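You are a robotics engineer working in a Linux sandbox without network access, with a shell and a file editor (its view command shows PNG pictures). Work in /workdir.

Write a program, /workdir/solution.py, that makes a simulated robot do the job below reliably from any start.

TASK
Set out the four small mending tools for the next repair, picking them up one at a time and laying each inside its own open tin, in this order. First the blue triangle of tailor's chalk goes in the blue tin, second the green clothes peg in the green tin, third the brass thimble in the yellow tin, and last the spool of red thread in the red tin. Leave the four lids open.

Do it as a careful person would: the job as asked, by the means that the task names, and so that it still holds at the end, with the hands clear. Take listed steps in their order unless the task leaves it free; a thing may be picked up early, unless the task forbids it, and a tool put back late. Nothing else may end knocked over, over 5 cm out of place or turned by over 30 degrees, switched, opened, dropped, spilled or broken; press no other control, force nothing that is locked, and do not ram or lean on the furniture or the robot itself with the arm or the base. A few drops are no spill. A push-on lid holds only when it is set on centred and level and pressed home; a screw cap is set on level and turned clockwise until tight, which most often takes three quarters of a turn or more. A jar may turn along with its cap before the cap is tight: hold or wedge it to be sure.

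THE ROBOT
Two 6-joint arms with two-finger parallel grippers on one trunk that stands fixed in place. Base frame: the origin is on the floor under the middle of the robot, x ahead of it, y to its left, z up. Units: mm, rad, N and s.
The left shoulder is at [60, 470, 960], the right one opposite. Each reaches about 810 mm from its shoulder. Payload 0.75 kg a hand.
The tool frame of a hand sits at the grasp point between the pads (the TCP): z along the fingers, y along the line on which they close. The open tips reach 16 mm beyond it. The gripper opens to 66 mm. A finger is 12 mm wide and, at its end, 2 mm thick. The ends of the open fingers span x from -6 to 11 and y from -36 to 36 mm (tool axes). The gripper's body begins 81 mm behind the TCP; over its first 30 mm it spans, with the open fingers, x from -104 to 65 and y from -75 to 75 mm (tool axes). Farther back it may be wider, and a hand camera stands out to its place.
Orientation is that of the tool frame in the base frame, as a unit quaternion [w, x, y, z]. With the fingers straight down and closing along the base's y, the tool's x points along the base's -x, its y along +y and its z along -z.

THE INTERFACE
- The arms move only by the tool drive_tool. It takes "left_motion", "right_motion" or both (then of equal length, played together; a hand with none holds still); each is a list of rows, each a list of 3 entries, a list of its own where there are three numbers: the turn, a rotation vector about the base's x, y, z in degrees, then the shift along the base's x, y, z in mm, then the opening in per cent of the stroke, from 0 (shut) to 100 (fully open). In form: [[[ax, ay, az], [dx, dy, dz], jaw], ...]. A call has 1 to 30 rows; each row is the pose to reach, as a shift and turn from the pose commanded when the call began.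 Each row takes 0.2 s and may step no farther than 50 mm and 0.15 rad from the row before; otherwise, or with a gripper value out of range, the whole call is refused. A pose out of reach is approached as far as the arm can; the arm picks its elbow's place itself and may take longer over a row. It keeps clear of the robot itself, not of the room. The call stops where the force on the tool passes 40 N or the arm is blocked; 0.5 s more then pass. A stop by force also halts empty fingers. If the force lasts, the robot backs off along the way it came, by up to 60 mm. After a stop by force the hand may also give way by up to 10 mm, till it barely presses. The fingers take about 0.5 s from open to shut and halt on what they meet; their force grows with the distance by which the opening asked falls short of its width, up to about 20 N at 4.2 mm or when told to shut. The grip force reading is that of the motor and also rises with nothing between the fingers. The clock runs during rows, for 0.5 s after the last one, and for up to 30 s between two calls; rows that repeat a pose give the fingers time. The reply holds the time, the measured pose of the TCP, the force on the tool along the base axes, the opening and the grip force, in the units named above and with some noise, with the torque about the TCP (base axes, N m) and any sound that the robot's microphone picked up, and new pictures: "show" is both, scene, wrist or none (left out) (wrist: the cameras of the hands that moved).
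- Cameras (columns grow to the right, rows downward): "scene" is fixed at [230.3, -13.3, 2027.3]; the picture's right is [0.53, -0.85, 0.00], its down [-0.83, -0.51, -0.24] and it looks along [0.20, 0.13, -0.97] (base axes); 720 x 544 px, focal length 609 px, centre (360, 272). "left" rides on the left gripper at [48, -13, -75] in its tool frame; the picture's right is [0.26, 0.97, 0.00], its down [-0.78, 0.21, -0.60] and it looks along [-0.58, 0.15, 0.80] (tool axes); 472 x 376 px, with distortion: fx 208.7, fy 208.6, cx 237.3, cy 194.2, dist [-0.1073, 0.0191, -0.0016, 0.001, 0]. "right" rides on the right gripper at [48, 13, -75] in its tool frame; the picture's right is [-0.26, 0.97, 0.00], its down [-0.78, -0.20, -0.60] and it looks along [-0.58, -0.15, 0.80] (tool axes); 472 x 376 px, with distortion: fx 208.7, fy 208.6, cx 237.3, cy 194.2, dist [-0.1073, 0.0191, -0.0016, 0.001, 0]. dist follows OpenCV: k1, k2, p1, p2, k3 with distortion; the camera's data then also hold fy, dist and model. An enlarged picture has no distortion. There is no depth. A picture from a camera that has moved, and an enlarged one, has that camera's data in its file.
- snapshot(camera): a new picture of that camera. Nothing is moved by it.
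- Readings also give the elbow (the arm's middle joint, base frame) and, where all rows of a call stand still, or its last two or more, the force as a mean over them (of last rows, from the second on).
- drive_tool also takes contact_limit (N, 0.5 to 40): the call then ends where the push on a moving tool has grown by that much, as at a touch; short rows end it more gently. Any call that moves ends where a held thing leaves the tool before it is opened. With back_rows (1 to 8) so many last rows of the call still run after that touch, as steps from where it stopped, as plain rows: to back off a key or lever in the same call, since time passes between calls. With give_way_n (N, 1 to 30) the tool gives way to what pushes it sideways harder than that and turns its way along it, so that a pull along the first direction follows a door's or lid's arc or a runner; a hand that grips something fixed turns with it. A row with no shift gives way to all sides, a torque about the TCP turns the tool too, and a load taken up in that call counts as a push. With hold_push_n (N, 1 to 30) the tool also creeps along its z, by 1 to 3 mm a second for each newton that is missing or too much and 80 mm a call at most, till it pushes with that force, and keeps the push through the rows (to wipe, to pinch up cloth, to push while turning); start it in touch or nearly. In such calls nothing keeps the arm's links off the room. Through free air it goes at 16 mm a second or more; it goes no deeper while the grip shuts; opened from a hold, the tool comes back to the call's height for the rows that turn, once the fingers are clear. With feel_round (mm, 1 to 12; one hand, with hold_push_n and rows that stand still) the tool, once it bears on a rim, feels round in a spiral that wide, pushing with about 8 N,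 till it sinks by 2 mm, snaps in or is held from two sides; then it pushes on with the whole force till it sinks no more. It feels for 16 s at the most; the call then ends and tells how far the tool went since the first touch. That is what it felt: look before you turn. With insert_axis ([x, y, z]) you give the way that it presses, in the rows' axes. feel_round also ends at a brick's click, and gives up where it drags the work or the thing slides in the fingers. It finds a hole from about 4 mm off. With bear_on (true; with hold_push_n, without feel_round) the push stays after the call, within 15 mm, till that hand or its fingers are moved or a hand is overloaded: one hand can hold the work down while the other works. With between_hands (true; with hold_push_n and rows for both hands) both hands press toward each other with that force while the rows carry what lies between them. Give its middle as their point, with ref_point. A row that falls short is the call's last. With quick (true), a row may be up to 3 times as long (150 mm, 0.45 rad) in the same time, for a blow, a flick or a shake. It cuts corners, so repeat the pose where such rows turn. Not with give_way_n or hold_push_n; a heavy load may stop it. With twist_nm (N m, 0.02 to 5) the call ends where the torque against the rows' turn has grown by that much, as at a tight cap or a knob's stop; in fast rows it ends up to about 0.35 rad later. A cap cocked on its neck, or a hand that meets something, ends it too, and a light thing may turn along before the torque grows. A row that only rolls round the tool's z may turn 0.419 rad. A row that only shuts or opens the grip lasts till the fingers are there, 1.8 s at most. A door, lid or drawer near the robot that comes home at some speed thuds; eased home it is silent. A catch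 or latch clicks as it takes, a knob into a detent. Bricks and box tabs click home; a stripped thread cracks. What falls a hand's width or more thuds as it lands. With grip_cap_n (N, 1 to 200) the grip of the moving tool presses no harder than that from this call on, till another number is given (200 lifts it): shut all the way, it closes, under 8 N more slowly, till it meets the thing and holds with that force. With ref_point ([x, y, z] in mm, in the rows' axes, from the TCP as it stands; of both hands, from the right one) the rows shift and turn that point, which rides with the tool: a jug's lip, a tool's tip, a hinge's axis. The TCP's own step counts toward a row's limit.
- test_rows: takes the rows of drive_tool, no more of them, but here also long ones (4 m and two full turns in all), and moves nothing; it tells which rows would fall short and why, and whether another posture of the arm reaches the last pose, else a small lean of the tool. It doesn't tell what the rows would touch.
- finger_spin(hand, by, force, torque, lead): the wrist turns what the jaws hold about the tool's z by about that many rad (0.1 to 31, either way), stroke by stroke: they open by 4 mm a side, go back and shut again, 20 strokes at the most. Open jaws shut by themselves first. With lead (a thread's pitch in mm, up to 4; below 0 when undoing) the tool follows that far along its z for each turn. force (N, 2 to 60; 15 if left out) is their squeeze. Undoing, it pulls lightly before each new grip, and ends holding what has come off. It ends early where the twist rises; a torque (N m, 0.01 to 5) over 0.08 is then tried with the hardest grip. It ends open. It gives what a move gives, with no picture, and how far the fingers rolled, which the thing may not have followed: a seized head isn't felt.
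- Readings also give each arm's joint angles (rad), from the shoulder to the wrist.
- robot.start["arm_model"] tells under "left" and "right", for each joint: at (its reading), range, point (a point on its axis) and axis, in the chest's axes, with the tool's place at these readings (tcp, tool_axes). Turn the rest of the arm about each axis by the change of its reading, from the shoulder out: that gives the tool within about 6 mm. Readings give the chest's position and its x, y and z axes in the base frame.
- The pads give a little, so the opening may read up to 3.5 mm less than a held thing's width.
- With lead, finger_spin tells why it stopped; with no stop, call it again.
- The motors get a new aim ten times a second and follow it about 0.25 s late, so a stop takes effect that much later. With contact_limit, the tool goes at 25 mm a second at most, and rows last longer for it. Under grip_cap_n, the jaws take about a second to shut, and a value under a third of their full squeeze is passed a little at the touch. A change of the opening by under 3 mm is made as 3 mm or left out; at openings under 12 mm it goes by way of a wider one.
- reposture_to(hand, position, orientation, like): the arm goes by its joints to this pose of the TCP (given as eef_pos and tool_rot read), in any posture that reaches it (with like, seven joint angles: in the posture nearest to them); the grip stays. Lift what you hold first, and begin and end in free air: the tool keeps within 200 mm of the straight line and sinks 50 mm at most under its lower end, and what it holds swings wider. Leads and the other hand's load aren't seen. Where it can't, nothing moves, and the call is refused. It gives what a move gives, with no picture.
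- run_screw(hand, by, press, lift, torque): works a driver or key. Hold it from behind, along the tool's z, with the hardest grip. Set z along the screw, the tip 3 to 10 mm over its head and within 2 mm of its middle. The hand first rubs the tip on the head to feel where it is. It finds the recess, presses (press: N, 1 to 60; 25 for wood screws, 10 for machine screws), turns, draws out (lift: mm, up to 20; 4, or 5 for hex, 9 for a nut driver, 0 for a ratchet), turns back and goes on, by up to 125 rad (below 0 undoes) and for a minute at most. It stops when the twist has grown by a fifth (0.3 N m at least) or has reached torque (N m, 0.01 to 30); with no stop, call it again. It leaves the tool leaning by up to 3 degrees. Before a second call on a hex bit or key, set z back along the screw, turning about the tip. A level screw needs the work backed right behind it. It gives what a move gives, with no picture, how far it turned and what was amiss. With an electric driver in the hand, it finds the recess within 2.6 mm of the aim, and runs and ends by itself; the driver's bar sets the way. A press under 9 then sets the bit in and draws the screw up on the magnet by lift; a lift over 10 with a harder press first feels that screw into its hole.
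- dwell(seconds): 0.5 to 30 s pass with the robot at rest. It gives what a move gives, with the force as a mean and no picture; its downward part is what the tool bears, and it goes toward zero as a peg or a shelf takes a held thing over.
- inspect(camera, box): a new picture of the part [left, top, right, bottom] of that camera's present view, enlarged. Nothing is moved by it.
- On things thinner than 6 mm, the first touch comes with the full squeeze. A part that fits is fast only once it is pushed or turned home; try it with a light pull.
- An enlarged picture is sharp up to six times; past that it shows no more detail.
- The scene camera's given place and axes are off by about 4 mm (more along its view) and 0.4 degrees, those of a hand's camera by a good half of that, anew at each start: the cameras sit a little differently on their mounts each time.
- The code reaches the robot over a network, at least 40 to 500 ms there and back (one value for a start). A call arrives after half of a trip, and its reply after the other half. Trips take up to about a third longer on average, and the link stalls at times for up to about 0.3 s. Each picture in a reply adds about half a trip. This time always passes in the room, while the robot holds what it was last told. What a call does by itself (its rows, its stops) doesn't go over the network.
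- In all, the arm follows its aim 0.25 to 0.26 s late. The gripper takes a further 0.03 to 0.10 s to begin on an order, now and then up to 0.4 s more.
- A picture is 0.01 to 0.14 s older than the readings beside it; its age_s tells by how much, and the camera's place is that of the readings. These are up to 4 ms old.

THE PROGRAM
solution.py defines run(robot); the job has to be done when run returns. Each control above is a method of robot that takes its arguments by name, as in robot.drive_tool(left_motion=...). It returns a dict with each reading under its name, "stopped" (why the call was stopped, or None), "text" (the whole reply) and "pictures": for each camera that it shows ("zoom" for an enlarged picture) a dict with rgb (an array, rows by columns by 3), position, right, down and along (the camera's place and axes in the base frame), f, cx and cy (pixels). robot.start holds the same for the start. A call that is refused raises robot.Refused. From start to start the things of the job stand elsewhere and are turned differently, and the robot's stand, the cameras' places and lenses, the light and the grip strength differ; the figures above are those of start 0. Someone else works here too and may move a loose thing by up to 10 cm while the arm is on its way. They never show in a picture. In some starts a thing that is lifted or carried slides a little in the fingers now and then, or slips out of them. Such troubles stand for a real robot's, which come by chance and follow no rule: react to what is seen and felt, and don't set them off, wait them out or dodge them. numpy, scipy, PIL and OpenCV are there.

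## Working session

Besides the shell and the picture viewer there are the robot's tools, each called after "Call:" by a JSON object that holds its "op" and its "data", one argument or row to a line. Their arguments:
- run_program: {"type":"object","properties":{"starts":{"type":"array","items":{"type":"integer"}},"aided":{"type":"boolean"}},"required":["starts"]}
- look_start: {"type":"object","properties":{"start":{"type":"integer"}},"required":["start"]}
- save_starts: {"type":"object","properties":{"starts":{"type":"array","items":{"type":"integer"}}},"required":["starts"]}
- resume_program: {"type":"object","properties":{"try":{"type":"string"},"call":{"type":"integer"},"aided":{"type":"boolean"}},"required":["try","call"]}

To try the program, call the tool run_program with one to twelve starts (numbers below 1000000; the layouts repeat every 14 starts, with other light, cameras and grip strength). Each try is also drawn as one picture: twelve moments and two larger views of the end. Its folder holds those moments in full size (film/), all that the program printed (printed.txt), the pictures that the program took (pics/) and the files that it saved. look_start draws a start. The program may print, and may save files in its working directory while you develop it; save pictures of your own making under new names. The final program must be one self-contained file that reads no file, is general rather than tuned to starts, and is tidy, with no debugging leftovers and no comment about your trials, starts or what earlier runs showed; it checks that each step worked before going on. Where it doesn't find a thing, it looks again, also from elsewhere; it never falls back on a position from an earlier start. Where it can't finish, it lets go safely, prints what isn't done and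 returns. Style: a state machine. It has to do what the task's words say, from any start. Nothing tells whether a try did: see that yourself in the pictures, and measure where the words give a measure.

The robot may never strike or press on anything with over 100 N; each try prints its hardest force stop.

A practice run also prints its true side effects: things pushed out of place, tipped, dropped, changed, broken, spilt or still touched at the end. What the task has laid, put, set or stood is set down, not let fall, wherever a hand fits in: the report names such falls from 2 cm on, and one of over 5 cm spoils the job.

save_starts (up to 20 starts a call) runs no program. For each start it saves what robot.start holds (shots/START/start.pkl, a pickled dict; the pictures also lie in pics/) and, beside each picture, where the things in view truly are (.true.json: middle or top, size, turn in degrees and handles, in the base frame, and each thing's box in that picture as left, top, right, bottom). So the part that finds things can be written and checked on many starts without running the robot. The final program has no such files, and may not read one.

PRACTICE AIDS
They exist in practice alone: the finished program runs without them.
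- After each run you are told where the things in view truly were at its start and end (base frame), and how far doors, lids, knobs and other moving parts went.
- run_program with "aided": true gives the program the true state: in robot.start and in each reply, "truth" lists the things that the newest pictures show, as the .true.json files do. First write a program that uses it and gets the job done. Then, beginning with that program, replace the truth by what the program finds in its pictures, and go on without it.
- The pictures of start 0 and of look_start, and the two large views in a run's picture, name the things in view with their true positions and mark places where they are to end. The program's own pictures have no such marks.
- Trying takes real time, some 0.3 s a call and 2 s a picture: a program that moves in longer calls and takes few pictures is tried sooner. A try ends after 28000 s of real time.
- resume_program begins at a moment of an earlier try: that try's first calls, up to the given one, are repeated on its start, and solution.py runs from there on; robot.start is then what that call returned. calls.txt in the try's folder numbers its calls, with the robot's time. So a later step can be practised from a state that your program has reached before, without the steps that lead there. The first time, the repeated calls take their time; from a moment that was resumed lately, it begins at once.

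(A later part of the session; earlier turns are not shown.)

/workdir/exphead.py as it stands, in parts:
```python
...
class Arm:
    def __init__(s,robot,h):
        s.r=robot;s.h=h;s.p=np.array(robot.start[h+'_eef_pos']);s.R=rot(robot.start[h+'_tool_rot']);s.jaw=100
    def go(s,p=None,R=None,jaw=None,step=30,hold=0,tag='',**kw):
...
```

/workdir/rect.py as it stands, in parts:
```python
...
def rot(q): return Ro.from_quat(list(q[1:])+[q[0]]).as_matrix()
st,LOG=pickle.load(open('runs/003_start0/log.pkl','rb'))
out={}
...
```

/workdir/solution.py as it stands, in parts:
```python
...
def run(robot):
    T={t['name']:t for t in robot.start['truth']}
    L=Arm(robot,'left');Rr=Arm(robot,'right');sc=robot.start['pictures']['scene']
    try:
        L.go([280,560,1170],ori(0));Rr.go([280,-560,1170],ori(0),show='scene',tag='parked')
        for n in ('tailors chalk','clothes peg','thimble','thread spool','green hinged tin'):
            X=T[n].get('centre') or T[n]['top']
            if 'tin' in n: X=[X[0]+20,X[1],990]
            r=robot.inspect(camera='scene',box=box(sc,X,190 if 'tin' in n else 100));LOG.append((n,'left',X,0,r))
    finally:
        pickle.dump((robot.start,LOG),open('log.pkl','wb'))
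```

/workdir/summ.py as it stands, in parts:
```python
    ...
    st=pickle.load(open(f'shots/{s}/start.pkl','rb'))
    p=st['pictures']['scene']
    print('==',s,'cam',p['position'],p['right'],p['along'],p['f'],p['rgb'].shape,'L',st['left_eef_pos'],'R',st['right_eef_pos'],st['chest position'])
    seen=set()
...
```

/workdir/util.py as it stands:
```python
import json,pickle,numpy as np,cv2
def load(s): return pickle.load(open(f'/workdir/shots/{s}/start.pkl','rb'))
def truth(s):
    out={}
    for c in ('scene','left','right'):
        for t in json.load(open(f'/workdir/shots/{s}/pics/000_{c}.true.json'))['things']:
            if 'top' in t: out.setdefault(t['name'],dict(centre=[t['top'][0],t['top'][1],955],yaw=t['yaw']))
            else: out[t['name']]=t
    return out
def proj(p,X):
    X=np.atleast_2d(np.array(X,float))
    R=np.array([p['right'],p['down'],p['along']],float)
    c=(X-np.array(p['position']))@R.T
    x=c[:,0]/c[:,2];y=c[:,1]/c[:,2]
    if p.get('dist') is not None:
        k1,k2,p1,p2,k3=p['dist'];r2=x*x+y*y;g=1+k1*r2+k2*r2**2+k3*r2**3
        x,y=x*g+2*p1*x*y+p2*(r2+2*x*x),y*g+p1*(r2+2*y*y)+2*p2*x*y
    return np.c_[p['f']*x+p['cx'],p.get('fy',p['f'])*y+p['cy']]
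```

View /workdir/v/a.png

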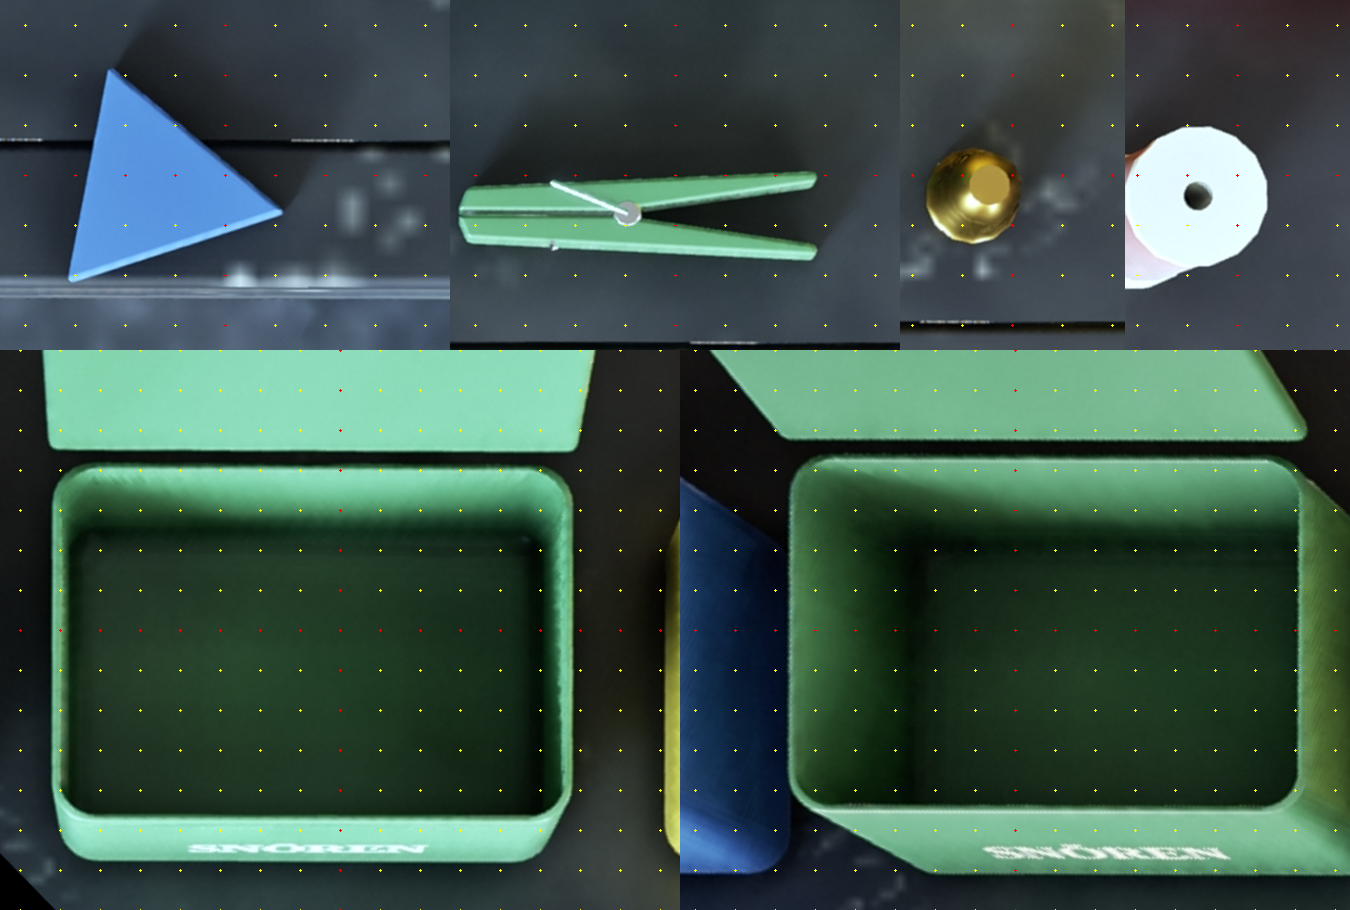

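```bash
cd /workdir
python3 - <<'E'
from util import *
ims=[]
st,LOG=pickle.load(open('runs/003_start0/log.pkl','rb'))
ps=[(r['pictures']['left'],r['left_opening']) for tag,h,pp,R,r in LOG if 'left' in (r.get('pictures') or {})]
ps.append((load(0)['pictures']['left'],66))
for p,o in ps:
    im=p['rgb'][90:330,110:360,::-1]
    im=cv2.resize((255*(im/255.)**.55).astype(np.uint8),None,fx=2.8,fy=2.8,interpolation=cv2.INTER_CUBIC)
    for u in range(120,360,20): cv2.putText(im,str(u),(int((u-110+.5)*2.8)-10,10),0,.35,(0,255,0))
    for v in range(100,330,20):
        cv2.putText(im,str(v),(0,int((v-90+.5)*2.8)+3),0,.35,(0,255,0))
        for u in range(120,360,20): cv2.drawMarker(im,(int((u-110+.5)*2.8),int((v-90+.5)*2.8)),(0,255,255),0,3)
    ims.append(im)
cv2.imwrite('v/a.png',np.vstack([np.hstack(ims[:2]),np.hstack(ims[2:])]))
E
```

```text
(no output)
```

View /workdir/v/a.png

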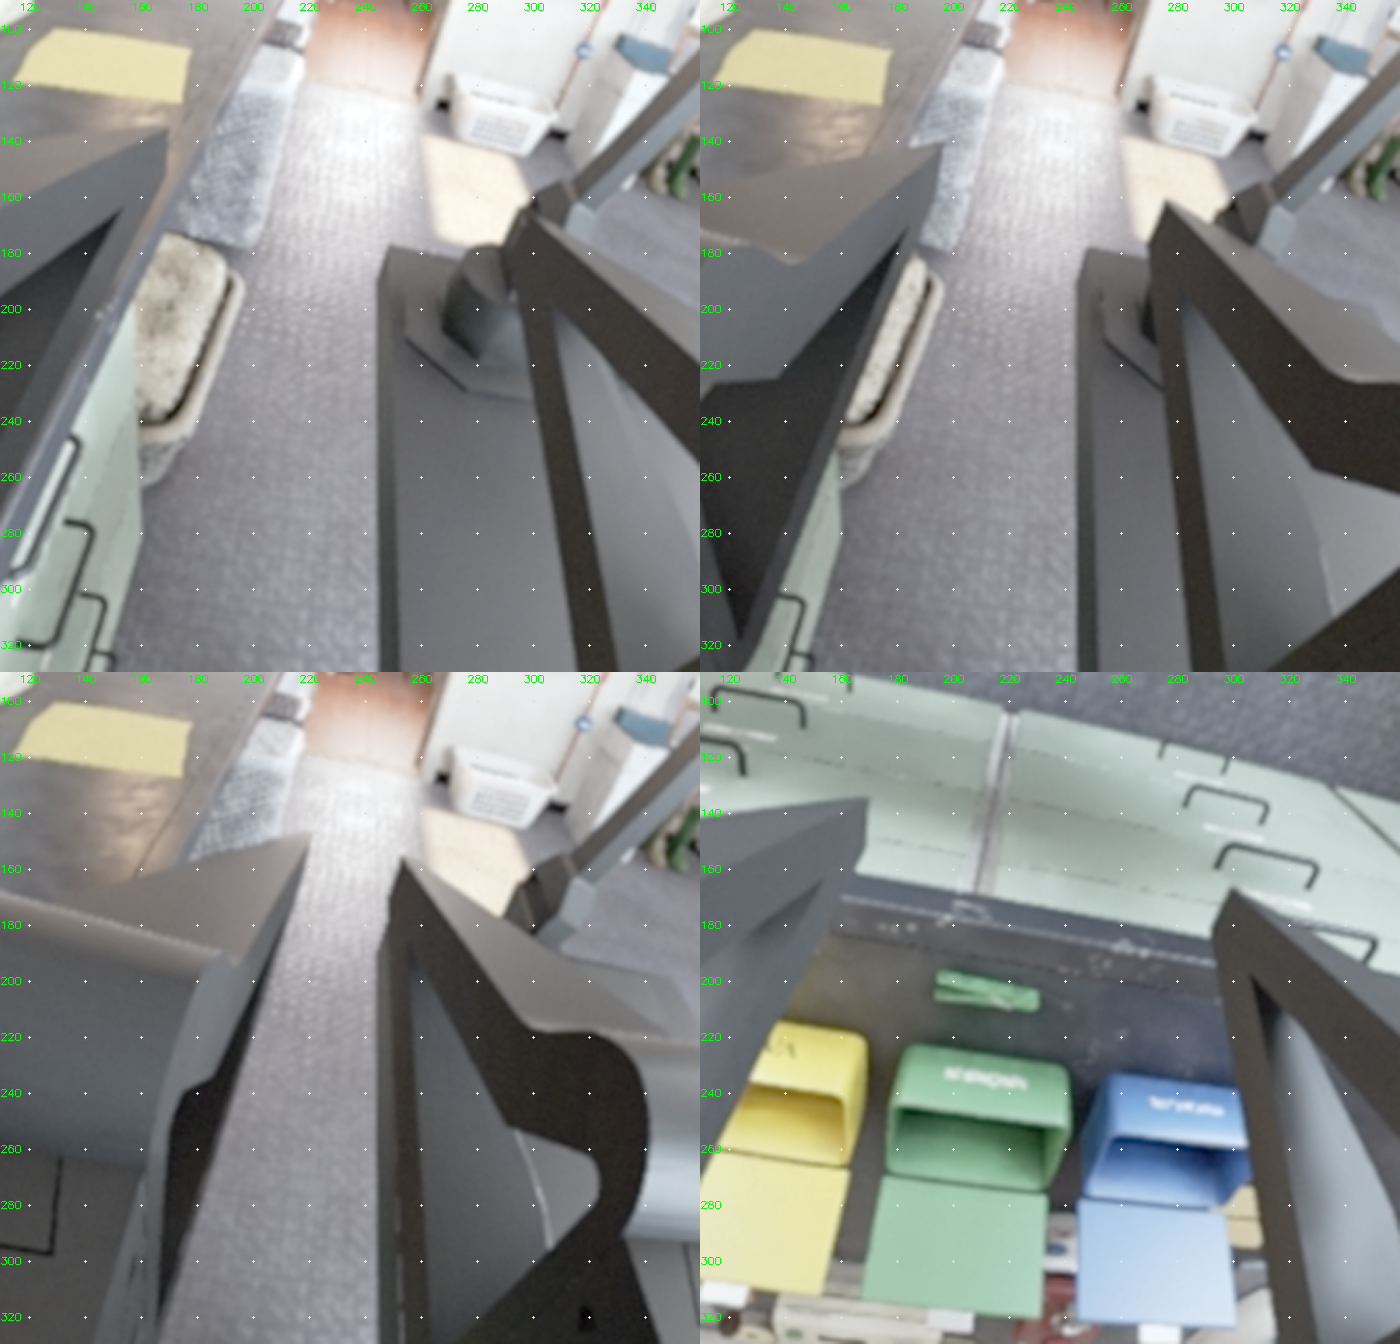

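Call:
{"op": "save_starts", "data": {
  "starts": [20,21,22,23,24,25,26,27,28,29,30,31,32,33,34,35,36,37,38,39]
}}

```text
shots/20: start.pkl, pics/000_scene.true.json, pics/000_right.true.json, pics/000_left.true.json
shots/21: start.pkl, pics/000_scene.true.json, pics/000_right.true.json, pics/000_left.true.json
shots/22: start.pkl, pics/000_scene.true.json, pics/000_right.true.json, pics/000_left.true.json
shots/23: start.pkl, pics/000_scene.true.json, pics/000_right.true.json, pics/000_left.true.json
shots/24: start.pkl, pics/000_scene.true.json, pics/000_right.true.json, pics/000_left.true.json
shots/25: start.pkl, pics/000_scene.true.json, pics/000_right.true.json, pics/000_left.true.json
shots/26: start.pkl, pics/000_scene.true.json, pics/000_right.true.json, pics/000_left.true.json
shots/27: start.pkl, pics/000_scene.true.json, pics/000_right.true.json, pics/000_left.true.json
shots/28: start.pkl, pics/000_scene.true.json, pics/000_right.true.json, pics/000_left.true.json
shots/29: start.pkl, pics/000_scene.true.json, pics/000_right.true.json, pics/000_left.true.json
shots/30: start.pkl, pics/000_scene.true.json, pics/000_right.true.json, pics/000_left.true.json
shots/31: start.pkl, pics/000_scene.true.json, pics/000_right.true.json, pics/000_left.true.json
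shots/32: start.pkl, pics/000_scene.true.json, pics/000_right.true.json, pics/000_left.true.json
shots/33: start.pkl, pics/000_scene.true.json, pics/000_right.true.json, pics/000_left.true.json
shots/34: start.pkl, pics/000_scene.true.json, pics/000_right.true.json, pics/000_left.true.json
shots/35: start.pkl, pics/000_scene.true.json, pics/000_right.true.json, pics/000_left.true.json
shots/36: start.pkl, pics/000_scene.true.json, pics/000_right.true.json, pics/000_left.true.json
shots/37: start.pkl, pics/000_scene.true.json, pics/000_right.true.json, pics/000_left.true.json
shots/38: start.pkl, pics/000_scene.true.json, pics/000_right.true.json, pics/000_left.true.json
shots/39: start.pkl, pics/000_scene.true.json, pics/000_right.true.json, pics/000_left.true.json
```

```bash
cd /workdir; cat > fing.py <<'E'
from util import *
from scipy.spatial.transform import Rotation as Ro
from scipy.optimize import least_squares
from scipy.ndimage import map_coordinates
def rot(q): return Ro.from_quat(list(q[1:])+[q[0]]).as_matrix()
def tool(p,r,h):
    R=rot(r[h+'_tool_rot']);q=dict(p);q['position']=R.T@(p['position']-np.array(r[h+'_eef_pos']))
    for k in('right','down','along'):q[k]=R.T@p[k]
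    q['g']=np.log(cv2.GaussianBlur(p['rgb'].astype(np.float32).mean(2),(0,0),.8)+12);q['o']=r[h+'_opening']
    return q
G={}
for s in range(40):
    st=load(s)
    for h in('left','right'):G[s,h]=[tool(st['pictures'][h],st,h)]
for s,f in((10,'002_start10'),(0,'003_start0')):
    for tag,h,pp,R,r in pickle.load(open(f'runs/{f}/log.pkl','rb'))[1]:
        if 'left' in (r.get('pictures') or {}) and r['left_opening']>10: G[s,'left'].append(tool(r['pictures']['left'],r,'left'))
def edges(m,o):
    xa,xb,y0,zt,xi,yi,xo,yo,yt=m;P=[];T=[]
    for s in(1,-1):
        A=np.array([xa,y0,zt]);B=np.array([xb,y0,zt]);I=np.array([xi,yi,-25]);O=np.array([xo,yo,-15]);A2=A+[0,yt,0]
        for a,b,n in((O,A2,10),(A,B,4),(B,I,10)):
            t=(np.arange(n)+.5)[:,None]/n
            P.append((a+(b-a)*t+[0,o/2,0])*[1,s,1]);T.append(np.tile((b-a)*[1,s,1]/np.linalg.norm(b-a)*s,(n,1)))
    return np.vstack(P),np.vstack(T)
def geo(q,m,d):
    P,T=edges(m,q['o']);u=proj(q,P-d);t=proj(q,P+T-d)-u;t/=np.linalg.norm(t,axis=1)[:,None]
    return u,np.c_[-t[:,1],t[:,0]]
def samp(q,u): return map_coordinates(q['g'],[u[...,1],u[...,0]],order=1,mode='nearest')
m=np.array([10,1,0,16.5,-17,5.5,17,17.5,1.])
grid=np.stack(np.meshgrid(*[np.arange(-6,6.1,1)]*3),-1).reshape(-1,3)
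D={}
for it in range(3):
    obs=[]
    for k,qs in G.items():
        sc=0
        for q in qs:
            P,T=edges(m,q['o']);u0,n=geo(q,m,0);u=proj(q,(P[None]-grid[:,None]).reshape(-1,3)).reshape(len(grid),-1,2)
            g=samp(q,u+1.5*n)-samp(q,u-1.5*n);sc=sc+np.tanh(np.abs(g)/.3).mean(1)
        D[k]=grid[np.argmax(sc-.002*(grid**2).sum(1))]
        for q in qs:
            u,n=geo(q,m,D[k]);ts=np.arange(-3,3.01,.1)
            uu=u[:,None]+ts[None,:,None]*n[:,None];g=np.abs(samp(q,uu+n[:,None])-samp(q,uu-n[:,None]));j=g.argmax(1)
            obs.append((k,q,uu[np.arange(len(u)),j],n,(g.max(1)>.12)&(j>0)&(j<len(ts)-1)))
    keys=list(G)
    def res(x):
        d=dict(zip(keys,x[9:].reshape(-1,3)))
        return np.concatenate([(((proj(q,edges(x[:9],q['o'])[0]-d[k])-u)*n).sum(1)*ok) for k,q,u,n,ok in obs]+[x[9:]/4,[(x[3]-16.5)*3],(x[:9]-m)/5])
    r=least_squares(res,np.r_[m,np.array([D[k] for k in keys]).ravel()],loss='soft_l1',f_scale=.5,max_nfev=6)
    m=r.x[:9];d=r.x[9:].reshape(-1,3);print(m.round(2),np.median(np.abs(r.fun)).round(2),'L',d[::2].mean(0).round(1),d[::2].std(0).round(1),'R',d[1::2].mean(0).round(1),d[1::2].std(0).round(1))
print(np.c_[d[::2],d[1::2]].round(1)[:14])
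pos=np.array([G[k][0]['position'] for k in keys]);print('std of total',(pos+d)[::2].std(0),(pos+d)[::2].mean(0),(pos+d)[1::2].mean(0))
q=G[0,'left'][0];u,n=geo(q,m,d[0]);print(u[[0,12,20,24,36,44]].round(),n[[0,12,20,24,36,44]].round(1))
E
time python3 fing.py
```

```text
[  9.52   0.18   0.25  16.77 -14.18   4.22  16.64  16.94   3.9 ] 0.26 L [1.6 0.4 0.2] [1.7 1.5 2.4] R [ 1.4 -0.1  0.5] [1.9 2.  2.6]
[  9.5   -0.12   0.25  16.56 -14.56   4.29  16.53  15.65   3.74] 0.24 L [1.3 0.4 0.2] [1.8 1.5 2.5] R [ 1.2 -0.1  0.1] [1.8 2.  2.7]
[  9.24  -0.46   0.31  16.59 -14.93   4.35  16.1   16.04   3.5 ] 0.23 L [1.  0.4 0. ] [1.8 1.5 2.5] R [0.9 0.1 0. ] [2.  1.9 2.7]
[[ 4.8  1.3 -4.   3.8  1.2 -0.6]
 [ 0.5  1.1  0.9  0.7 -0.   1.5]
 [ 3.1  2.  -1.   1.6  1.  -2.9]
 [ 3.9 -1.6 -1.2  1.1  1.3  3.1]
 [ 1.1  1.8 -1.8 -0.7  1.4  1.9]
 [ 1.2 -0.5  0.3  4.1  0.8 -2.6]
 [ 2.3  0.9 -1.   2.5  5.2 -0.8]
 [-0.2  1.4 -2.1 -1.2  0.7  4.9]
 [-3.3 -0.2  5.3  2.  -2.3  0.1]
 [-1.6  0.2  1.5  1.7  1.1 -3.3]
 [ 2.8 -0.3 -2.9  0.9  0.2 -0.4]
 [-0.5 -0.2  2.8  2.6 -0.   1. ]
 [-0.3 -0.7 -0.   5.4 -0.1 -5.8]
 [-0.8  1.3  0.3  0.8 -0.6  1. ]]
std of total [1.61802065 1.36841302 2.49702012] [ 48.7441468  -12.52861865 -74.97696651] [ 48.7897325   12.55418657 -75.44540734]
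[[356. 198.]
 [295. 177.]
 [301. 230.]
 [108. 141.]
 [171. 147.]
 [146. 200.]] [[ 0.5 -0.9]
 [-0.9 -0.4]
 [-1.   0.2]
 [-0.1 -1. ]
 [ 1.   0.1]
 [ 0.9  0.5]]
real	0m47.302s
user	0m52.268s
sys	0m0.630s
```

```bash
cd /workdir
mkdir -p src; cat > build.sh <<'E'
#!/bin/bash
cd /workdir; python3 - "$@" <<'P'
import glob,sys
s="\n\n\n".join(open(f).read().strip("\n") for f in sorted(glob.glob('src/p[0-9]*.py')))+"\n"
open('lib.py','w').write(s)
for extra in sys.argv[1:]: s+="\n\n"+open(extra).read()
open('solution.py','w').write(s)
P
E
chmod +x build.sh
cat > src/p1_shapes.py <<'E'
"""Lays four mending tools into their four open tins, one after the other.

The scene camera finds the tins and the tools. The hand cameras guide the last
centimetres, since the arms are not quite where they are read. Heights are
settled by touch. Units are mm and rad; poses are 4 x 4 matrices.
"""
from dataclasses import dataclass, replace
from functools import lru_cache

import cv2
import numpy as np
from scipy.ndimage import map_coordinates
from scipy.optimize import minimize
from scipy.spatial.transform import Rotation

DEG = np.pi / 180


# ---------------------------------------------------------------- geometry

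def pose_of(position=(0, 0, 0), turn=(0, 0, 0)):
    """The pose, or poses, with this position and rotation vector."""
    turn = Rotation.from_rotvec(turn).as_matrix()
    position = np.asarray(position, float)
    pose = np.zeros(np.broadcast_shapes(position.shape[:-1], turn.shape[:-2]) + (4, 4))
    pose[..., :3, :3] = turn
    pose[..., :3, 3] = position
    pose[..., 3, 3] = 1
    return pose


def carry(pose, points):
    """Points given in the frame of a pose (or of many), in the outer frame."""
    return np.asarray(points, float) @ np.swapaxes(pose[..., :3, :3], -1, -2) + pose[..., None, :3, 3]


def inverse(pose):
    return np.linalg.inv(pose)


def turn_between(start, end):
    return Rotation.from_matrix(end[:3, :3] @ start[:3, :3].T).as_rotvec()


def wrap(angle):
    return (angle + np.pi) % (2 * np.pi) - np.pi


def unit(vectors):
    return vectors / np.maximum(np.linalg.norm(vectors, axis=-1, keepdims=True), 1e-9)


def ring(radius, z, count=16):
    angle = np.arange(count) * 2 * np.pi / count
    return np.c_[radius * np.cos(angle), radius * np.sin(angle), np.full(count, z)]


def prism(outline, low, high):
    return np.array([(x, y, z) for x, y in outline for z in (low, high)], float)


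def along(start, end, count):
    """Points spread evenly over a line, short of its ends."""
    share = (np.arange(count)[:, None] + 0.5) / count
    return np.asarray(start) * (1 - share) + np.asarray(end) * share


# -------------------------------------------------------------------- tins
# A tin's frame lies on the counter under its middle, with x toward the hinge.

TIN_HALF = np.array([45.0, 65.0])
TIN_CORNER = 12.0
TIN_WALL = 2.0
TIN_FLOOR = 4.0
TIN_HEIGHT = 60.0
# The open lid's frame lies at the foot of its inner face, with z up the lid.
LID = pose_of((48.5, 0, 62.5), (0, 15 * DEG, 0))
LID_HALF_WIDTH = 65.5
LID_LENGTH = 91.0
LID_THICKNESS = 3.0
CLASP_LENGTH = 10.0


def tin_outline():
    """Points round the outside of a tin's wall, and its outward normals there."""
    points, normals = [], []
    straight = TIN_HALF - TIN_CORNER
    corners = [straight * signs for signs in ((1, 1), (-1, 1), (-1, -1), (1, -1))]
    for k, corner in enumerate(corners):
        for angle in (k + np.array([0.25, 0.5, 0.75])) * np.pi / 2:
            normals.append((np.cos(angle), np.sin(angle)))
            points.append(corner)
        following = corners[(k + 1) % 4]
        for point in along(corner, following, int(np.linalg.norm(following - corner) / 6)):
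            normals.append((-np.sin(k * np.pi / 2), np.cos(k * np.pi / 2)))
            points.append(point)
    normals = np.pad(normals, ((0, 0), (0, 1)))
    return np.pad(points, ((0, 0), (0, 1))) + TIN_CORNER * normals, normals


def lid_outline():
    """Points round a lid's inner face, with the edge's direction and the outward one."""
    corners = np.array([(0, -1, 0), (0, 1, 0), (0, 1, 1), (0, -1, 1)]) * (0, LID_HALF_WIDTH, LID_LENGTH)
    points, tangents = [], []
    for start, end in zip(corners, np.roll(corners, -1, axis=0)):
        count = int(np.linalg.norm(end - start) / 8)
        points.append(along(start, end, count))
        tangents.append(np.tile(unit(end - start), (count, 1)))
    tangents = np.vstack(tangents)
    normals = np.cross(tangents, (1, 0, 0))
    return carry(LID, np.vstack(points)), tangents @ LID[:3, :3].T, normals @ LID[:3, :3].T


WALL_POINTS, WALL_NORMALS = tin_outline()
LID_POINTS, LID_TANGENTS, LID_NORMALS = lid_outline()
TIN_BODY = prism(WALL_POINTS[:, :2], 0, TIN_HEIGHT)
TIN_LID = carry(LID, prism([(x, y) for x in (0, LID_THICKNESS) for y in (-LID_HALF_WIDTH, LID_HALF_WIDTH)],
                           0, LID_LENGTH))


def beyond_wall(points):
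    """How far points in a tin's frame lie outside its wall, seen from above."""
    x = np.abs(points[..., 0]) - (TIN_HALF[0] - TIN_CORNER)
    y = np.abs(points[..., 1]) - (TIN_HALF[1] - TIN_CORNER)
    return outside(x, y) - TIN_CORNER


def outside(first, second):
    """The signed distance from a corner, given those from its two faces."""
    return np.hypot(np.maximum(first, 0), np.maximum(second, 0)) + np.minimum(np.maximum(first, second), 0)


@dataclass
class Tin:
    colour: str
    pose: np.ndarray

    def holds(self, point):
        return beyond_wall(carry(inverse(self.pose), [point]))[0] < 0


# ------------------------------------------------------------------- tools

@dataclass(frozen=True, eq=False)
class Shape:
    """One way in which a tool can rest, with its frame on the ground under it."""
    points: np.ndarray      # corners of its convex hull
    headings: tuple         # directions across which the jaws may close; none if it is round
    period: float           # the turn after which it looks the same; 0 if it is round
    width: float            # between the jaws
    span: float             # what the open jaws have to pass
    grip_height: float      # of the fingertips; 0 where they go down to the ground
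    grip_range: tuple       # where along its x the jaws may take it
    steady_tilt: float      # the tilt from which it settles back when let go

    @property
    def height(self):
        return self.points[:, 2].max()


def on_its_side(points, tilt=0.0):
    """The hull of a round tool that lies along x."""
    lying = carry(pose_of(turn=(0, np.pi / 2 + tilt, 0)), points)
    return lying - ((lying[:, 0].min() + lying[:, 0].max()) / 2, 0, lying[:, 2].min())


@dataclass(frozen=True, eq=False)
class Tool:
    name: str
    look: str
    tin: str
    shapes: tuple


THIMBLE = np.vstack([ring(9.5, 0), ring(9.5, 2), ring(7.2, 16), ring(4, 21)])
SPOOL = np.vstack([ring(14, 0), ring(14, 45)])
ACROSS = (np.pi / 2, -np.pi / 2)
TOOLS = (
    Tool("tailor's chalk", "blue", "blue", (
        Shape(prism([(0, 19.5), (22.3, -19.5), (-22.3, -19.5)], 0, 7) + (0, 6.5, 0),
              tuple(np.pi / 2 + np.arange(6) * np.pi / 3), 2 * np.pi / 3, 39, 39, 0, (0, 0), 15 * DEG),)),
    Tool("clothes peg", "green", "green", (
        Shape(prism([(-36, 8.7), (-36, -8.7), (36, -5.3), (36, 5.3)], 0, 10),
              ACROSS, 2 * np.pi, 13, 17, 0, (2, 12), 15 * DEG),)),
    Tool("thimble", "brass", "yellow", (
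        Shape(THIMBLE, (), 0, 18, 19, 5, (0, 0), 15 * DEG),
        Shape(on_its_side(THIMBLE, 9 * DEG), ACROSS, 2 * np.pi, 17, 19, 0, (-2, -2), 30 * DEG))),
    Tool("thread spool", "spool", "red", (
        Shape(SPOOL, (), 0, 24, 28, 20, (0, 0), 6 * DEG),
        Shape(on_its_side(SPOOL), ACROSS, np.pi, 24, 28, 7, (0, 0), 20 * DEG))),
)


@dataclass
class Sighting:
    """A tool as it was last seen."""
    tool: Tool
    shape: Shape
    pose: np.ndarray
    match: float = 0.0

    @property
    def position(self):
        return self.pose[:3, 3]

    @property
    def yaw(self):
        return np.arctan2(self.pose[1, 0], self.pose[0, 0])


# -------------------------------------------------------------------- hand
# All in the tool frame. The grip point lies between the fingertips.

STROKE = 66.0
GRIP_POINT = np.array([3.0, 0.0, 16.5])
# Cuts through a finger: z, least and greatest x, inner and outer y beyond half the opening.
FINGER_CUTS = np.array([
    (16.5, -1.5, 8.5, 0.3, 3.0), (0, -7.5, 12, 2, 10), (-20, -15, 16.5, 4, 19), (-35, -22, 20, 5.5, 25),
    (-42, -24, 27, 6, 27), (-50, -27, 29, 7, 28), (-58, -23, 24, 8, 28), (-72, -20, 21, 8, 28)])


def finger_points(opening, levels=FINGER_CUTS[:, 0]):
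    """The corners of both fingers at these levels, as 2 x n x 3."""
    cuts = FINGER_CUTS[::-1]
    back, front, inner, outer = (np.interp(levels, cuts[:, 0], cuts[:, k]) for k in range(1, 5))
    finger = np.vstack([np.c_[x, y + opening / 2, levels] for x in (back, front) for y in (inner, outer)])
    return np.array([finger, finger * (1, -1, 1)])


def finger_edges(opening):
    """Points on the fingers' outline as the hand camera sees it, and its direction there."""
    lines = (((15.1, 16, -15), (8.3, 3.8, 16.5), 10), ((8.3, 0.3, 16.5), (-1.4, 0.3, 16.5), 4),
             ((-1.4, 0.3, 16.5), (-15.9, 4.35, -25), 10))
    points = np.vstack([along(*line) for line in lines]) + (0, opening / 2, 0)
    tangents = np.vstack([np.tile(unit(np.subtract(end, start)), (count, 1)) for start, end, count in lines])
    return np.vstack([points, points * (1, -1, 1)]), np.vstack([tangents, tangents * (1, -1, 1)])
E
cat > src/p2_vision.py <<'E'
# ------------------------------------------------------------------ seeing

class View:
    """A picture, made that of a pinhole camera and freed of its colour cast."""

    def __init__(self, picture):
        rgb = np.asarray(picture["rgb"], np.float32)
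        height, width = rgb.shape[:2]
        self.focal = float(picture["f"])
        self.centre = np.array([picture["cx"], picture["cy"]], float)
        self.clear = np.ones((height, width), np.uint8)
        if picture.get("dist") is not None:
            lens = np.array([[self.focal, 0, self.centre[0]],
                             [0, picture.get("fy", self.focal), self.centre[1]], [0, 0, 1]])
            border = np.array([width, height]) // 12
            self.centre += border
            plain = np.array([[self.focal, 0, self.centre[0]], [0, self.focal, self.centre[1]], [0, 0, 1]])
            maps = cv2.initUndistortRectifyMap(lens, np.asarray(picture["dist"], float), None, plain,
                                               (width + 2 * int(border[0]), height + 2 * int(border[1])),
                                               cv2.CV_32FC1)
            rgb = cv2.remap(rgb, *maps, cv2.INTER_LINEAR, borderMode=cv2.BORDER_REPLICATE)
            self.clear = cv2.remap(self.clear, *maps, cv2.INTER_NEAREST)
        self.rgb = rgb / self.cast(rgb)
        self.pose = np.eye(4)
        axes = np.array([picture["right"], picture["down"], picture["along"]], float).T
        self.pose[:3, :3] = Rotation.from_matrix(axes).as_matrix()
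        self.pose[:3, 3] = picture["position"]

    @staticmethod
    def cast(rgb):
        """The tint of what is nearly grey."""
        pixels = rgb[::4, ::4].reshape(-1, 3)
        top = pixels.max(axis=1)
        grey = pixels[(top - pixels.min(axis=1) < 0.4 * top) & (top > 20) & (top < 220)]
        if len(grey) < 0.1 * len(pixels):
            return np.ones(3, np.float32)
        return np.median(grey / grey.mean(axis=1, keepdims=True), axis=0)

    @property
    def eye(self):
        return self.pose[:3, 3]

    def local(self, points):
        return (points - self.eye) @ self.pose[:3, :3]

    def project(self, points):
        local = self.local(np.asarray(points, float))
        return self.focal * local[..., :2] / np.maximum(local[..., 2:], 1.0) + self.centre

    def on_level(self, pixels, z):
        """Where the rays through these pixels meet a level plane."""
        slopes = (np.asarray(pixels, float) - self.centre) / self.focal
        rays = np.concatenate([slopes, np.ones_like(slopes[..., :1])], axis=-1) @ self.pose[:3, :3].T
        return self.eye + rays * (z - self.eye[2]) / np.minimum(rays[..., 2:], -1e-3)

    def scale(self, point):
        """Pixels to the mm at a point."""
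        return self.focal / max(self.local(np.asarray(point, float))[2], 1.0)

    def normals(self, points, tangents):
        direction = unit(self.project(points + tangents) - self.project(points))
        return direction[:, ::-1] * (-1, 1)

    def outline(self, points):
        """The outline of a convex body, as far as it lies before the camera."""
        depth = self.local(points)[:, 2] - 10
        before, behind = depth > 0, depth <= 0
        if not before.any():
            return None
        if behind.any():
            share = (depth[before, None] / (depth[before, None] - depth[behind]))[..., None]
            cut = points[before, None] * (1 - share) + points[behind] * share
            points = np.vstack([points[before], cut.reshape(-1, 3)])
        return cv2.convexHull(self.project(points).astype(np.float32))[:, 0]

    def cover(self, bodies, margin=0):
        """The pixels that these convex bodies cover, and a margin round them."""
        mask = np.zeros_like(self.clear)
        for body in bodies:
            outline = self.outline(body)
            if outline is not None:
                cv2.fillConvexPoly(mask, np.round(outline).astype(np.int32), 1)
        return grown(mask, margin)

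    def hide(self, bodies, margin):
        self.clear = self.clear & (1 - self.cover(bodies, margin))

    def chroma(self, colour):
        red, green, blue = cv2.split(self.rgb)
        if colour == "yellow":
            return np.minimum(red, green) - blue - 0.5 * np.abs(red - green)
        if colour == "green":
            return green - np.maximum(red, blue)
        if colour == "blue":
            return blue - np.maximum(red, green)
        return red - np.maximum(green, blue)


def grown(mask, margin):
    size = 2 * int(round(margin)) + 1
    return cv2.dilate(mask, cv2.getStructuringElement(cv2.MORPH_ELLIPSE, (size, size)))


def sample(image, pixels, order=1):
    return map_coordinates(image, [pixels[..., 1], pixels[..., 0]], order=order, mode="constant")


def blobs(mask, least_area):
    """The connected parts of a mask as arrays of pixels, the largest first."""
    count, labels, stats, _ = cv2.connectedComponentsWithStats(mask.astype(np.uint8))
    for label in sorted(range(1, count), key=lambda k: -stats[k, cv2.CC_STAT_AREA]):
        if stats[label, cv2.CC_STAT_AREA] >= least_area:
            left, top, width, height = stats[label, :4]
            yield np.argwhere(labels[top:top + height, left:left + width] == label)[:, ::-1] + (left, top)


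def blocks(pose, low, high, eye, points):
    """Whether a box stands between the eye and each point."""
    start = carry(inverse(pose), [eye])
    way = carry(inverse(pose), points) - start
    way[np.abs(way) < 1e-6] = 1e-6
    first, second = (np.asarray(low) - start) / way, (np.asarray(high) - start) / way
    enter = np.minimum(first, second).max(axis=1)
    return (enter < np.maximum(first, second).min(axis=1)) & (enter > 0) & (enter < 0.97)


def tin_edges(view, tin, tins):
    """Points on a tin's visible edges, with the picture's directions toward their duller side."""
    eye = carry(inverse(tin.pose), [view.eye])[0]
    facing = ((eye - WALL_POINTS) * WALL_NORMALS).sum(axis=1) > 0
    wall, normal, rim = WALL_POINTS[facing], WALL_NORMALS[facing], (0, 0, TIN_HEIGHT)
    points = np.vstack([WALL_POINTS[~facing] + rim, wall + rim - TIN_WALL * normal, wall])
    outward = np.vstack([WALL_NORMALS[~facing], -normal, normal])
    tangents = np.vstack([np.cross(outward, (0, 0, 1)), LID_TANGENTS]) @ tin.pose[:3, :3].T
    outward = np.vstack([outward, LID_NORMALS]) @ tin.pose[:3, :3].T
    points = carry(tin.pose, np.vstack([points, LID_POINTS]))
    visible = (view.local(points)[:, 2] > 20) & (sample(view.clear, view.project(points), 0) > 0)
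    for other in tins:
        visible &= ~blocks(other.pose @ LID, (0, -LID_HALF_WIDTH, 0),
                           (LID_THICKNESS, LID_HALF_WIDTH, LID_LENGTH), view.eye, points)
        if other is not tin:
            visible &= ~blocks(other.pose, (*-TIN_HALF, 0), (*TIN_HALF, TIN_HEIGHT), view.eye, points)
    points, tangents, outward = points[visible], tangents[visible], outward[visible]
    normals = view.normals(points, tangents)
    side = ((view.project(points + outward) - view.project(points)) * normals).sum(axis=1)
    return points, normals * np.sign(side)[:, None]


@dataclass
class Alignment:
    shift: np.ndarray       # three shifts and three turns about the pivot
    covariance: np.ndarray
    found: dict             # by colour: the share of the edge points that were found
    count: dict             # by colour: the edge points in view


def align_tins(view, tins, pivot, covariance, reach, others=()):
    """The rigid shift of the tins that lays their edges on those of the picture."""
    edges = [tin_edges(view, tin, [*tins, *others]) for tin in tins]
    points, normals = (np.vstack([edge[k] for edge in edges]) for k in (0, 1))
    owner = np.concatenate([np.full(len(edge[0]), k) for k, edge in enumerate(edges)])
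    count = {tin.colour: len(edge[0]) for tin, edge in zip(tins, edges)}
    if len(points) < 25:
        return Alignment(np.zeros(6), covariance, dict.fromkeys(count, 0.0), count)
    images = [np.maximum(view.chroma(tin.colour), 0) for tin in tins]
    images = [image / max(np.percentile(image, 99.7), 30) for image in images]

    def profile(pixels, blur):
        values = np.zeros(pixels.shape[:-1])
        for k, image in enumerate(images):
            if count[tins[k].colour]:
                values[owner == k] = sample(cv2.GaussianBlur(image, (0, 0), blur), pixels[owner == k])
        return values

    def pixels_at(shift):
        return view.project(carry(pose_of(pivot + shift[:3], shift[3:]), points - pivot))

    def slopes_at(shift):
        steps = np.diag([0.1] * 3 + [0.001] * 3)
        return np.stack([(pixels_at(shift + step) - pixels_at(shift)) / step.sum() for step in steps], axis=-1)

    # First the best of many guesses on a blurred picture, then edge by edge.
    shift, spread, stiffness = np.zeros(6), covariance * 1.5, np.linalg.inv(covariance)
    random = np.random.default_rng(0)
    base, slopes = pixels_at(shift), slopes_at(shift)
    for blur in np.array([0.5, 0.35, 0.25, 0.18]) * reach:
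        guesses = np.vstack([shift, random.multivariate_normal(shift, spread, 500)])
        pixels = base[:, None] + np.swapaxes(slopes @ guesses.T, 1, 2)
        step = profile(pixels[:, :, None] + normals[:, None, None] * np.array([[-blur], [blur]]), blur / 2)
        score = (np.tanh(3 * (step[..., 0] - step[..., 1])) * sample(view.clear, pixels, 0)).mean(axis=0)
        best = guesses[np.argsort(0.002 * ((guesses @ stiffness) * guesses).sum(axis=1) - score)[:25]]
        shift, spread = best[:8].mean(axis=0), 1.5 * np.cov(best.T) + 0.003 * covariance
    for width in (0.6 * reach, 0.4 * reach, 0.25 * reach, 3, 2, 2):
        offsets = np.arange(-2 * width - 1, 2 * width + 1.1, 0.25)
        pixels = pixels_at(shift)[:, None] + offsets[:, None] * normals[:, None]
        values = profile(pixels, 0.8)
        falls, offsets = (values[:, :-8] - values[:, 8:]) * sample(view.clear, pixels[:, 4:-4], 0), offsets[4:-4]
        peaks = (falls >= np.roll(falls, 1, axis=1)) & (falls > np.roll(falls, -1, axis=1))
        peaks[:, [0, -1]] = False
        best = (falls * peaks * np.exp(-0.5 * (offsets / width) ** 2)).argmax(axis=1)
        strength = np.clip((falls * peaks)[np.arange(len(best)), best] / 0.15, 0, 1)
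        slopes, gaps, start = (slopes_at(shift) * normals[..., None]).sum(axis=1), offsets[best], shift
        for _ in range(5):
            misses = gaps - slopes @ (shift - start)
            weights = 0.15 * strength / (1 + (misses / (0.5 * width)) ** 2)
            information = stiffness + slopes.T @ (slopes * weights[:, None])
            shift = shift + np.linalg.solve(information, slopes.T @ (weights * misses) - stiffness @ shift)
    hit = (np.abs(misses) < 1.5) & (strength > 0.3)
    found = {tin.colour: hit[owner == k].sum() / max(count[tin.colour], 1) for k, tin in enumerate(tins)}
    return Alignment(shift, np.linalg.inv(information), found, count)


def refit_tin(view, tin, others=(), height_doubt=0.01):
    """The tin where a fixed camera shows it, and how well it fits there."""
    for doubt in (1.0, 0.4):
        spread = np.array([8 * doubt, 8 * doubt, height_doubt, 1e-5, 1e-5, 6 * DEG * doubt])
        fit = align_tins(view, [tin], tin.pose[:3, 3], np.diag(spread ** 2),
                         max(10 * doubt * view.scale(tin.pose[:3, 3]), 4), others)
        pose = pose_of(turn=(0, 0, fit.shift[5])) @ tin.pose
        pose[:3, 3] = tin.pose[:3, 3] + fit.shift[:3]
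        tin = Tin(tin.colour, pose)
    return tin, fit.found[tin.colour]


def find_tin(view, colour, level=None):
    """Searches the scene picture for a tin. The counter's level is found with it if not given."""
    chroma = cv2.GaussianBlur(view.chroma(colour), (0, 0), 1)
    mask = (chroma > 0.15 * view.rgb.max(axis=2) + 6).astype(np.uint8)
    mask = cv2.morphologyEx(mask, cv2.MORPH_CLOSE, np.ones((5, 5), np.uint8))
    guesses = []
    for pixels in list(blobs(mask, 800))[:5]:
        blob = np.zeros_like(mask)
        blob[pixels[:, 1], pixels[:, 0]] = 1
        cv2.drawContours(blob, cv2.findContours(blob, cv2.RETR_EXTERNAL, cv2.CHAIN_APPROX_SIMPLE)[0], -1, 1, -1)
        middle = np.argwhere(blob)[:, ::-1].mean(axis=0)
        for yaw in np.arange(-180, 180, 15) * DEG:
            z = SHOULDER_HEIGHT if level is None else level
            pose = pose_of(view.on_level(middle, z + TIN_HEIGHT) - (0, 0, TIN_HEIGHT), (0, 0, yaw))
            for _ in range(3):
                cover = view.cover([carry(pose, TIN_BODY), carry(pose, TIN_LID)])
                moments = cv2.moments(cover)
                area = max(moments["m00"], 1)
                drawn = np.array([moments["m10"], moments["m01"]]) / area
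                pose[:3, 3] += np.subtract(*view.on_level([middle, drawn], z + TIN_HEIGHT))
            guesses.append((np.count_nonzero(cover & blob) / np.count_nonzero(cover | blob), pose))
    guesses.sort(key=lambda guess: -guess[0])
    fits = [refit_tin(view, Tin(colour, pose), height_doubt=40 if level is None else 0.01)
            for _, pose in guesses[:4]]
    return max(fits, key=lambda fit: fit[1], default=(None, 0.0))


SHOULDER_HEIGHT = 960.0
E
./build.sh; cat > t_tin.py <<'E'
from util import load,truth
from lib import *
import time,sys
for s in map(int,sys.argv[1:]):
    st=load(s);T=truth(s);v=View(st['pictures']['scene']);t0=time.time();o=[]
    for c in('blue','green','yellow','red'):
        tin,q=find_tin(v,c,925)
        o.append('%s %s %.0f q%.2f'%(c[0],(tin.pose[:3,3]-T[c+' hinged tin']['centre']+[0,0,30]).round(1),np.degrees(np.arctan2(tin.pose[1,0],tin.pose[0,0])),q) if tin else 'none')
    print(s,' | '.join(o),'%.1fs'%(time.time()-t0))
E
python3 t_tin.py $(seq 0 19)
```

```text
0 b [-2.8  3.8 -0. ] -1 q0.82 | g [-2.3  3.2  0. ] -0 q0.96 | y [-2.3  2.   0. ] -0 q0.94 | r [369.3 504.5   0. ] 2 q0.50 1.7s
1 b [ 1.4 -0.6 -0. ] -0 q0.86 | g [ 1.3 -0.9 -0. ] -0 q0.90 | y [ 0.9 -1.  -0. ] -1 q0.85 | r [208.2 -31.2  -0. ] -92 q0.24 1.9s
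2 b [4.  0.4 0. ] -0 q0.86 | g [ 3.9 -1.1  0. ] 0 q0.77 | y [ 3.8 -1.2  0. ] -0 q0.81 | r [193.2 -55.2  -0. ] -175 q0.33 1.6s
3 b [-3.7 -6.9  0. ] -0 q0.95 | g [53.  -9.8  0. ] 173 q0.37 | y [-4.5 -5.6 -0. ] 0 q0.95 | r [202.2 -59.6   0. ] -89 q0.25 2.1s
4 b [ 1. -7.  0.] 0 q0.65 | g [ 0.9 -7.2  0. ] 0 q0.63 | y [ 0.2 -7.4  0. ] -0 q0.80 | r [-0.1 -7.2  0. ] 0 q0.81 1.7s
5 b [3.8 0.2 0. ] -0 q0.72 | g [ 3.3 -0.1  0. ] -0 q0.80 | y [ 2.9 -0.   0. ] -0 q0.83 | r [191.8 -62.4   0. ] -1 q0.46 1.6s
6 b [2.1 0.6 0. ] -1 q0.81 | g [1.2 0.6 0. ] -1 q0.91 | y [0.6 0.6 0. ] -0 q0.88 | r [381.3 488.4   0. ] -77 q0.25 1.5s
7 b [ 3.7 11.7 -0. ] -1 q0.81 | g [ 3.  10.7  0. ] -0 q0.99 | y [ 2.3 11.1  0. ] -1 q0.90 | r [37.3  7.1 -0. ] -11 q0.26 2.0s
8 b [2.  5.3 0. ] -1 q0.81 | g [1.5 4.3 0. ] 0 q0.87 | y [1.2 4.1 0. ] -0 q0.83 | r [205.1 -41.6   0. ] -106 q0.27 1.6s
9 b [-2.4  8.   0. ] -0 q0.60 | g [60.3  2.9  0. ] 174 q0.24 | y [-3.2  7.4 -0. ] 1 q0.66 | r [389.  499.4  -0. ] -90 q0.32 1.8s
10 b [-1.6  3.7 -0. ] -1 q0.67 | g [-0.1  1.6  0. ] 0 q0.91 | y [0.3 0.7 0. ] 0 q0.90 | r [  0.5 160.4   0. ] -179 q0.45 1.8s
11 b [-2.2 -5.8 -0. ] -2 q0.72 | g [-1.4 -6.6  0. ] -0 q0.96 | y [-1.7 -5.4 -0. ] -0 q0.83 | r [410.5 472.9   0. ] 38 q0.19 2.2s
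12 b [-0.5  1.8  0. ] -1 q0.87 | g [-1.9  1.3  0. ] 0 q0.89 | y [-1.2  1.2  0. ] -0 q0.68 | r [208.6 -40.9   0. ] -91 q0.43 1.6s
13 b [ -4.6 -12.5   0. ] -0 q0.75 | g [ 28.5 -14.3  -0. ] 175 q0.41 | y [ -5.4 -13.1   0. ] -0 q0.82 | r [196.  -62.3  -0. ] -105 q0.22 1.9s
14 b [-4.3  1.1 -0. ] -0 q0.73 | g [-5.2  0.5  0. ] -1 q0.83 | y [-6.2  0.1  0. ] -0 q0.90 | r [-7.3  0.2  0. ] 0 q0.79 1.7s
15 b [-3.4  7.7 -0. ] 0 q0.99 | g [-3.3  9.3 -0. ] 0 q0.96 | y [-2.8 11.5 -0. ] -0 q0.92 | r [384.4 502.7   0. ] 93 q0.55 1.8s
16 b [-7.1 -1.6  0. ] 0 q0.74 | g [-6.7 -2.4  0. ] 0 q0.85 | y [-6.4 -2.4  0. ] 0 q0.84 | r [189.1 -55.2   0. ] -179 q0.42 1.5s
17 b [-5.5 -3.5 -0. ] -0 q0.74 | g [-5.5 -3.2 -0. ] 0 q0.91 | y [-5.8 -2.1 -0. ] 0 q0.90 | r [16.1 67.4  0. ] -93 q0.19 1.8s
18 b [-0.6 -4.   0. ] -0 q0.88 | g [26.2 10.   0. ] -97 q0.27 | y [-1.  -5.9  0. ] -0 q0.84 | r [205.2 -53.    0. ] -89 q0.23 1.7s
19 b [-0.1  6.7  0. ] -1 q0.67 | g [-0.3  4.7  0. ] -0 q0.92 | y [-1.2  4.4  0. ] -0 q0.92 | r [17.8 62.2  0. ] -91 q0.27 1.8s
```

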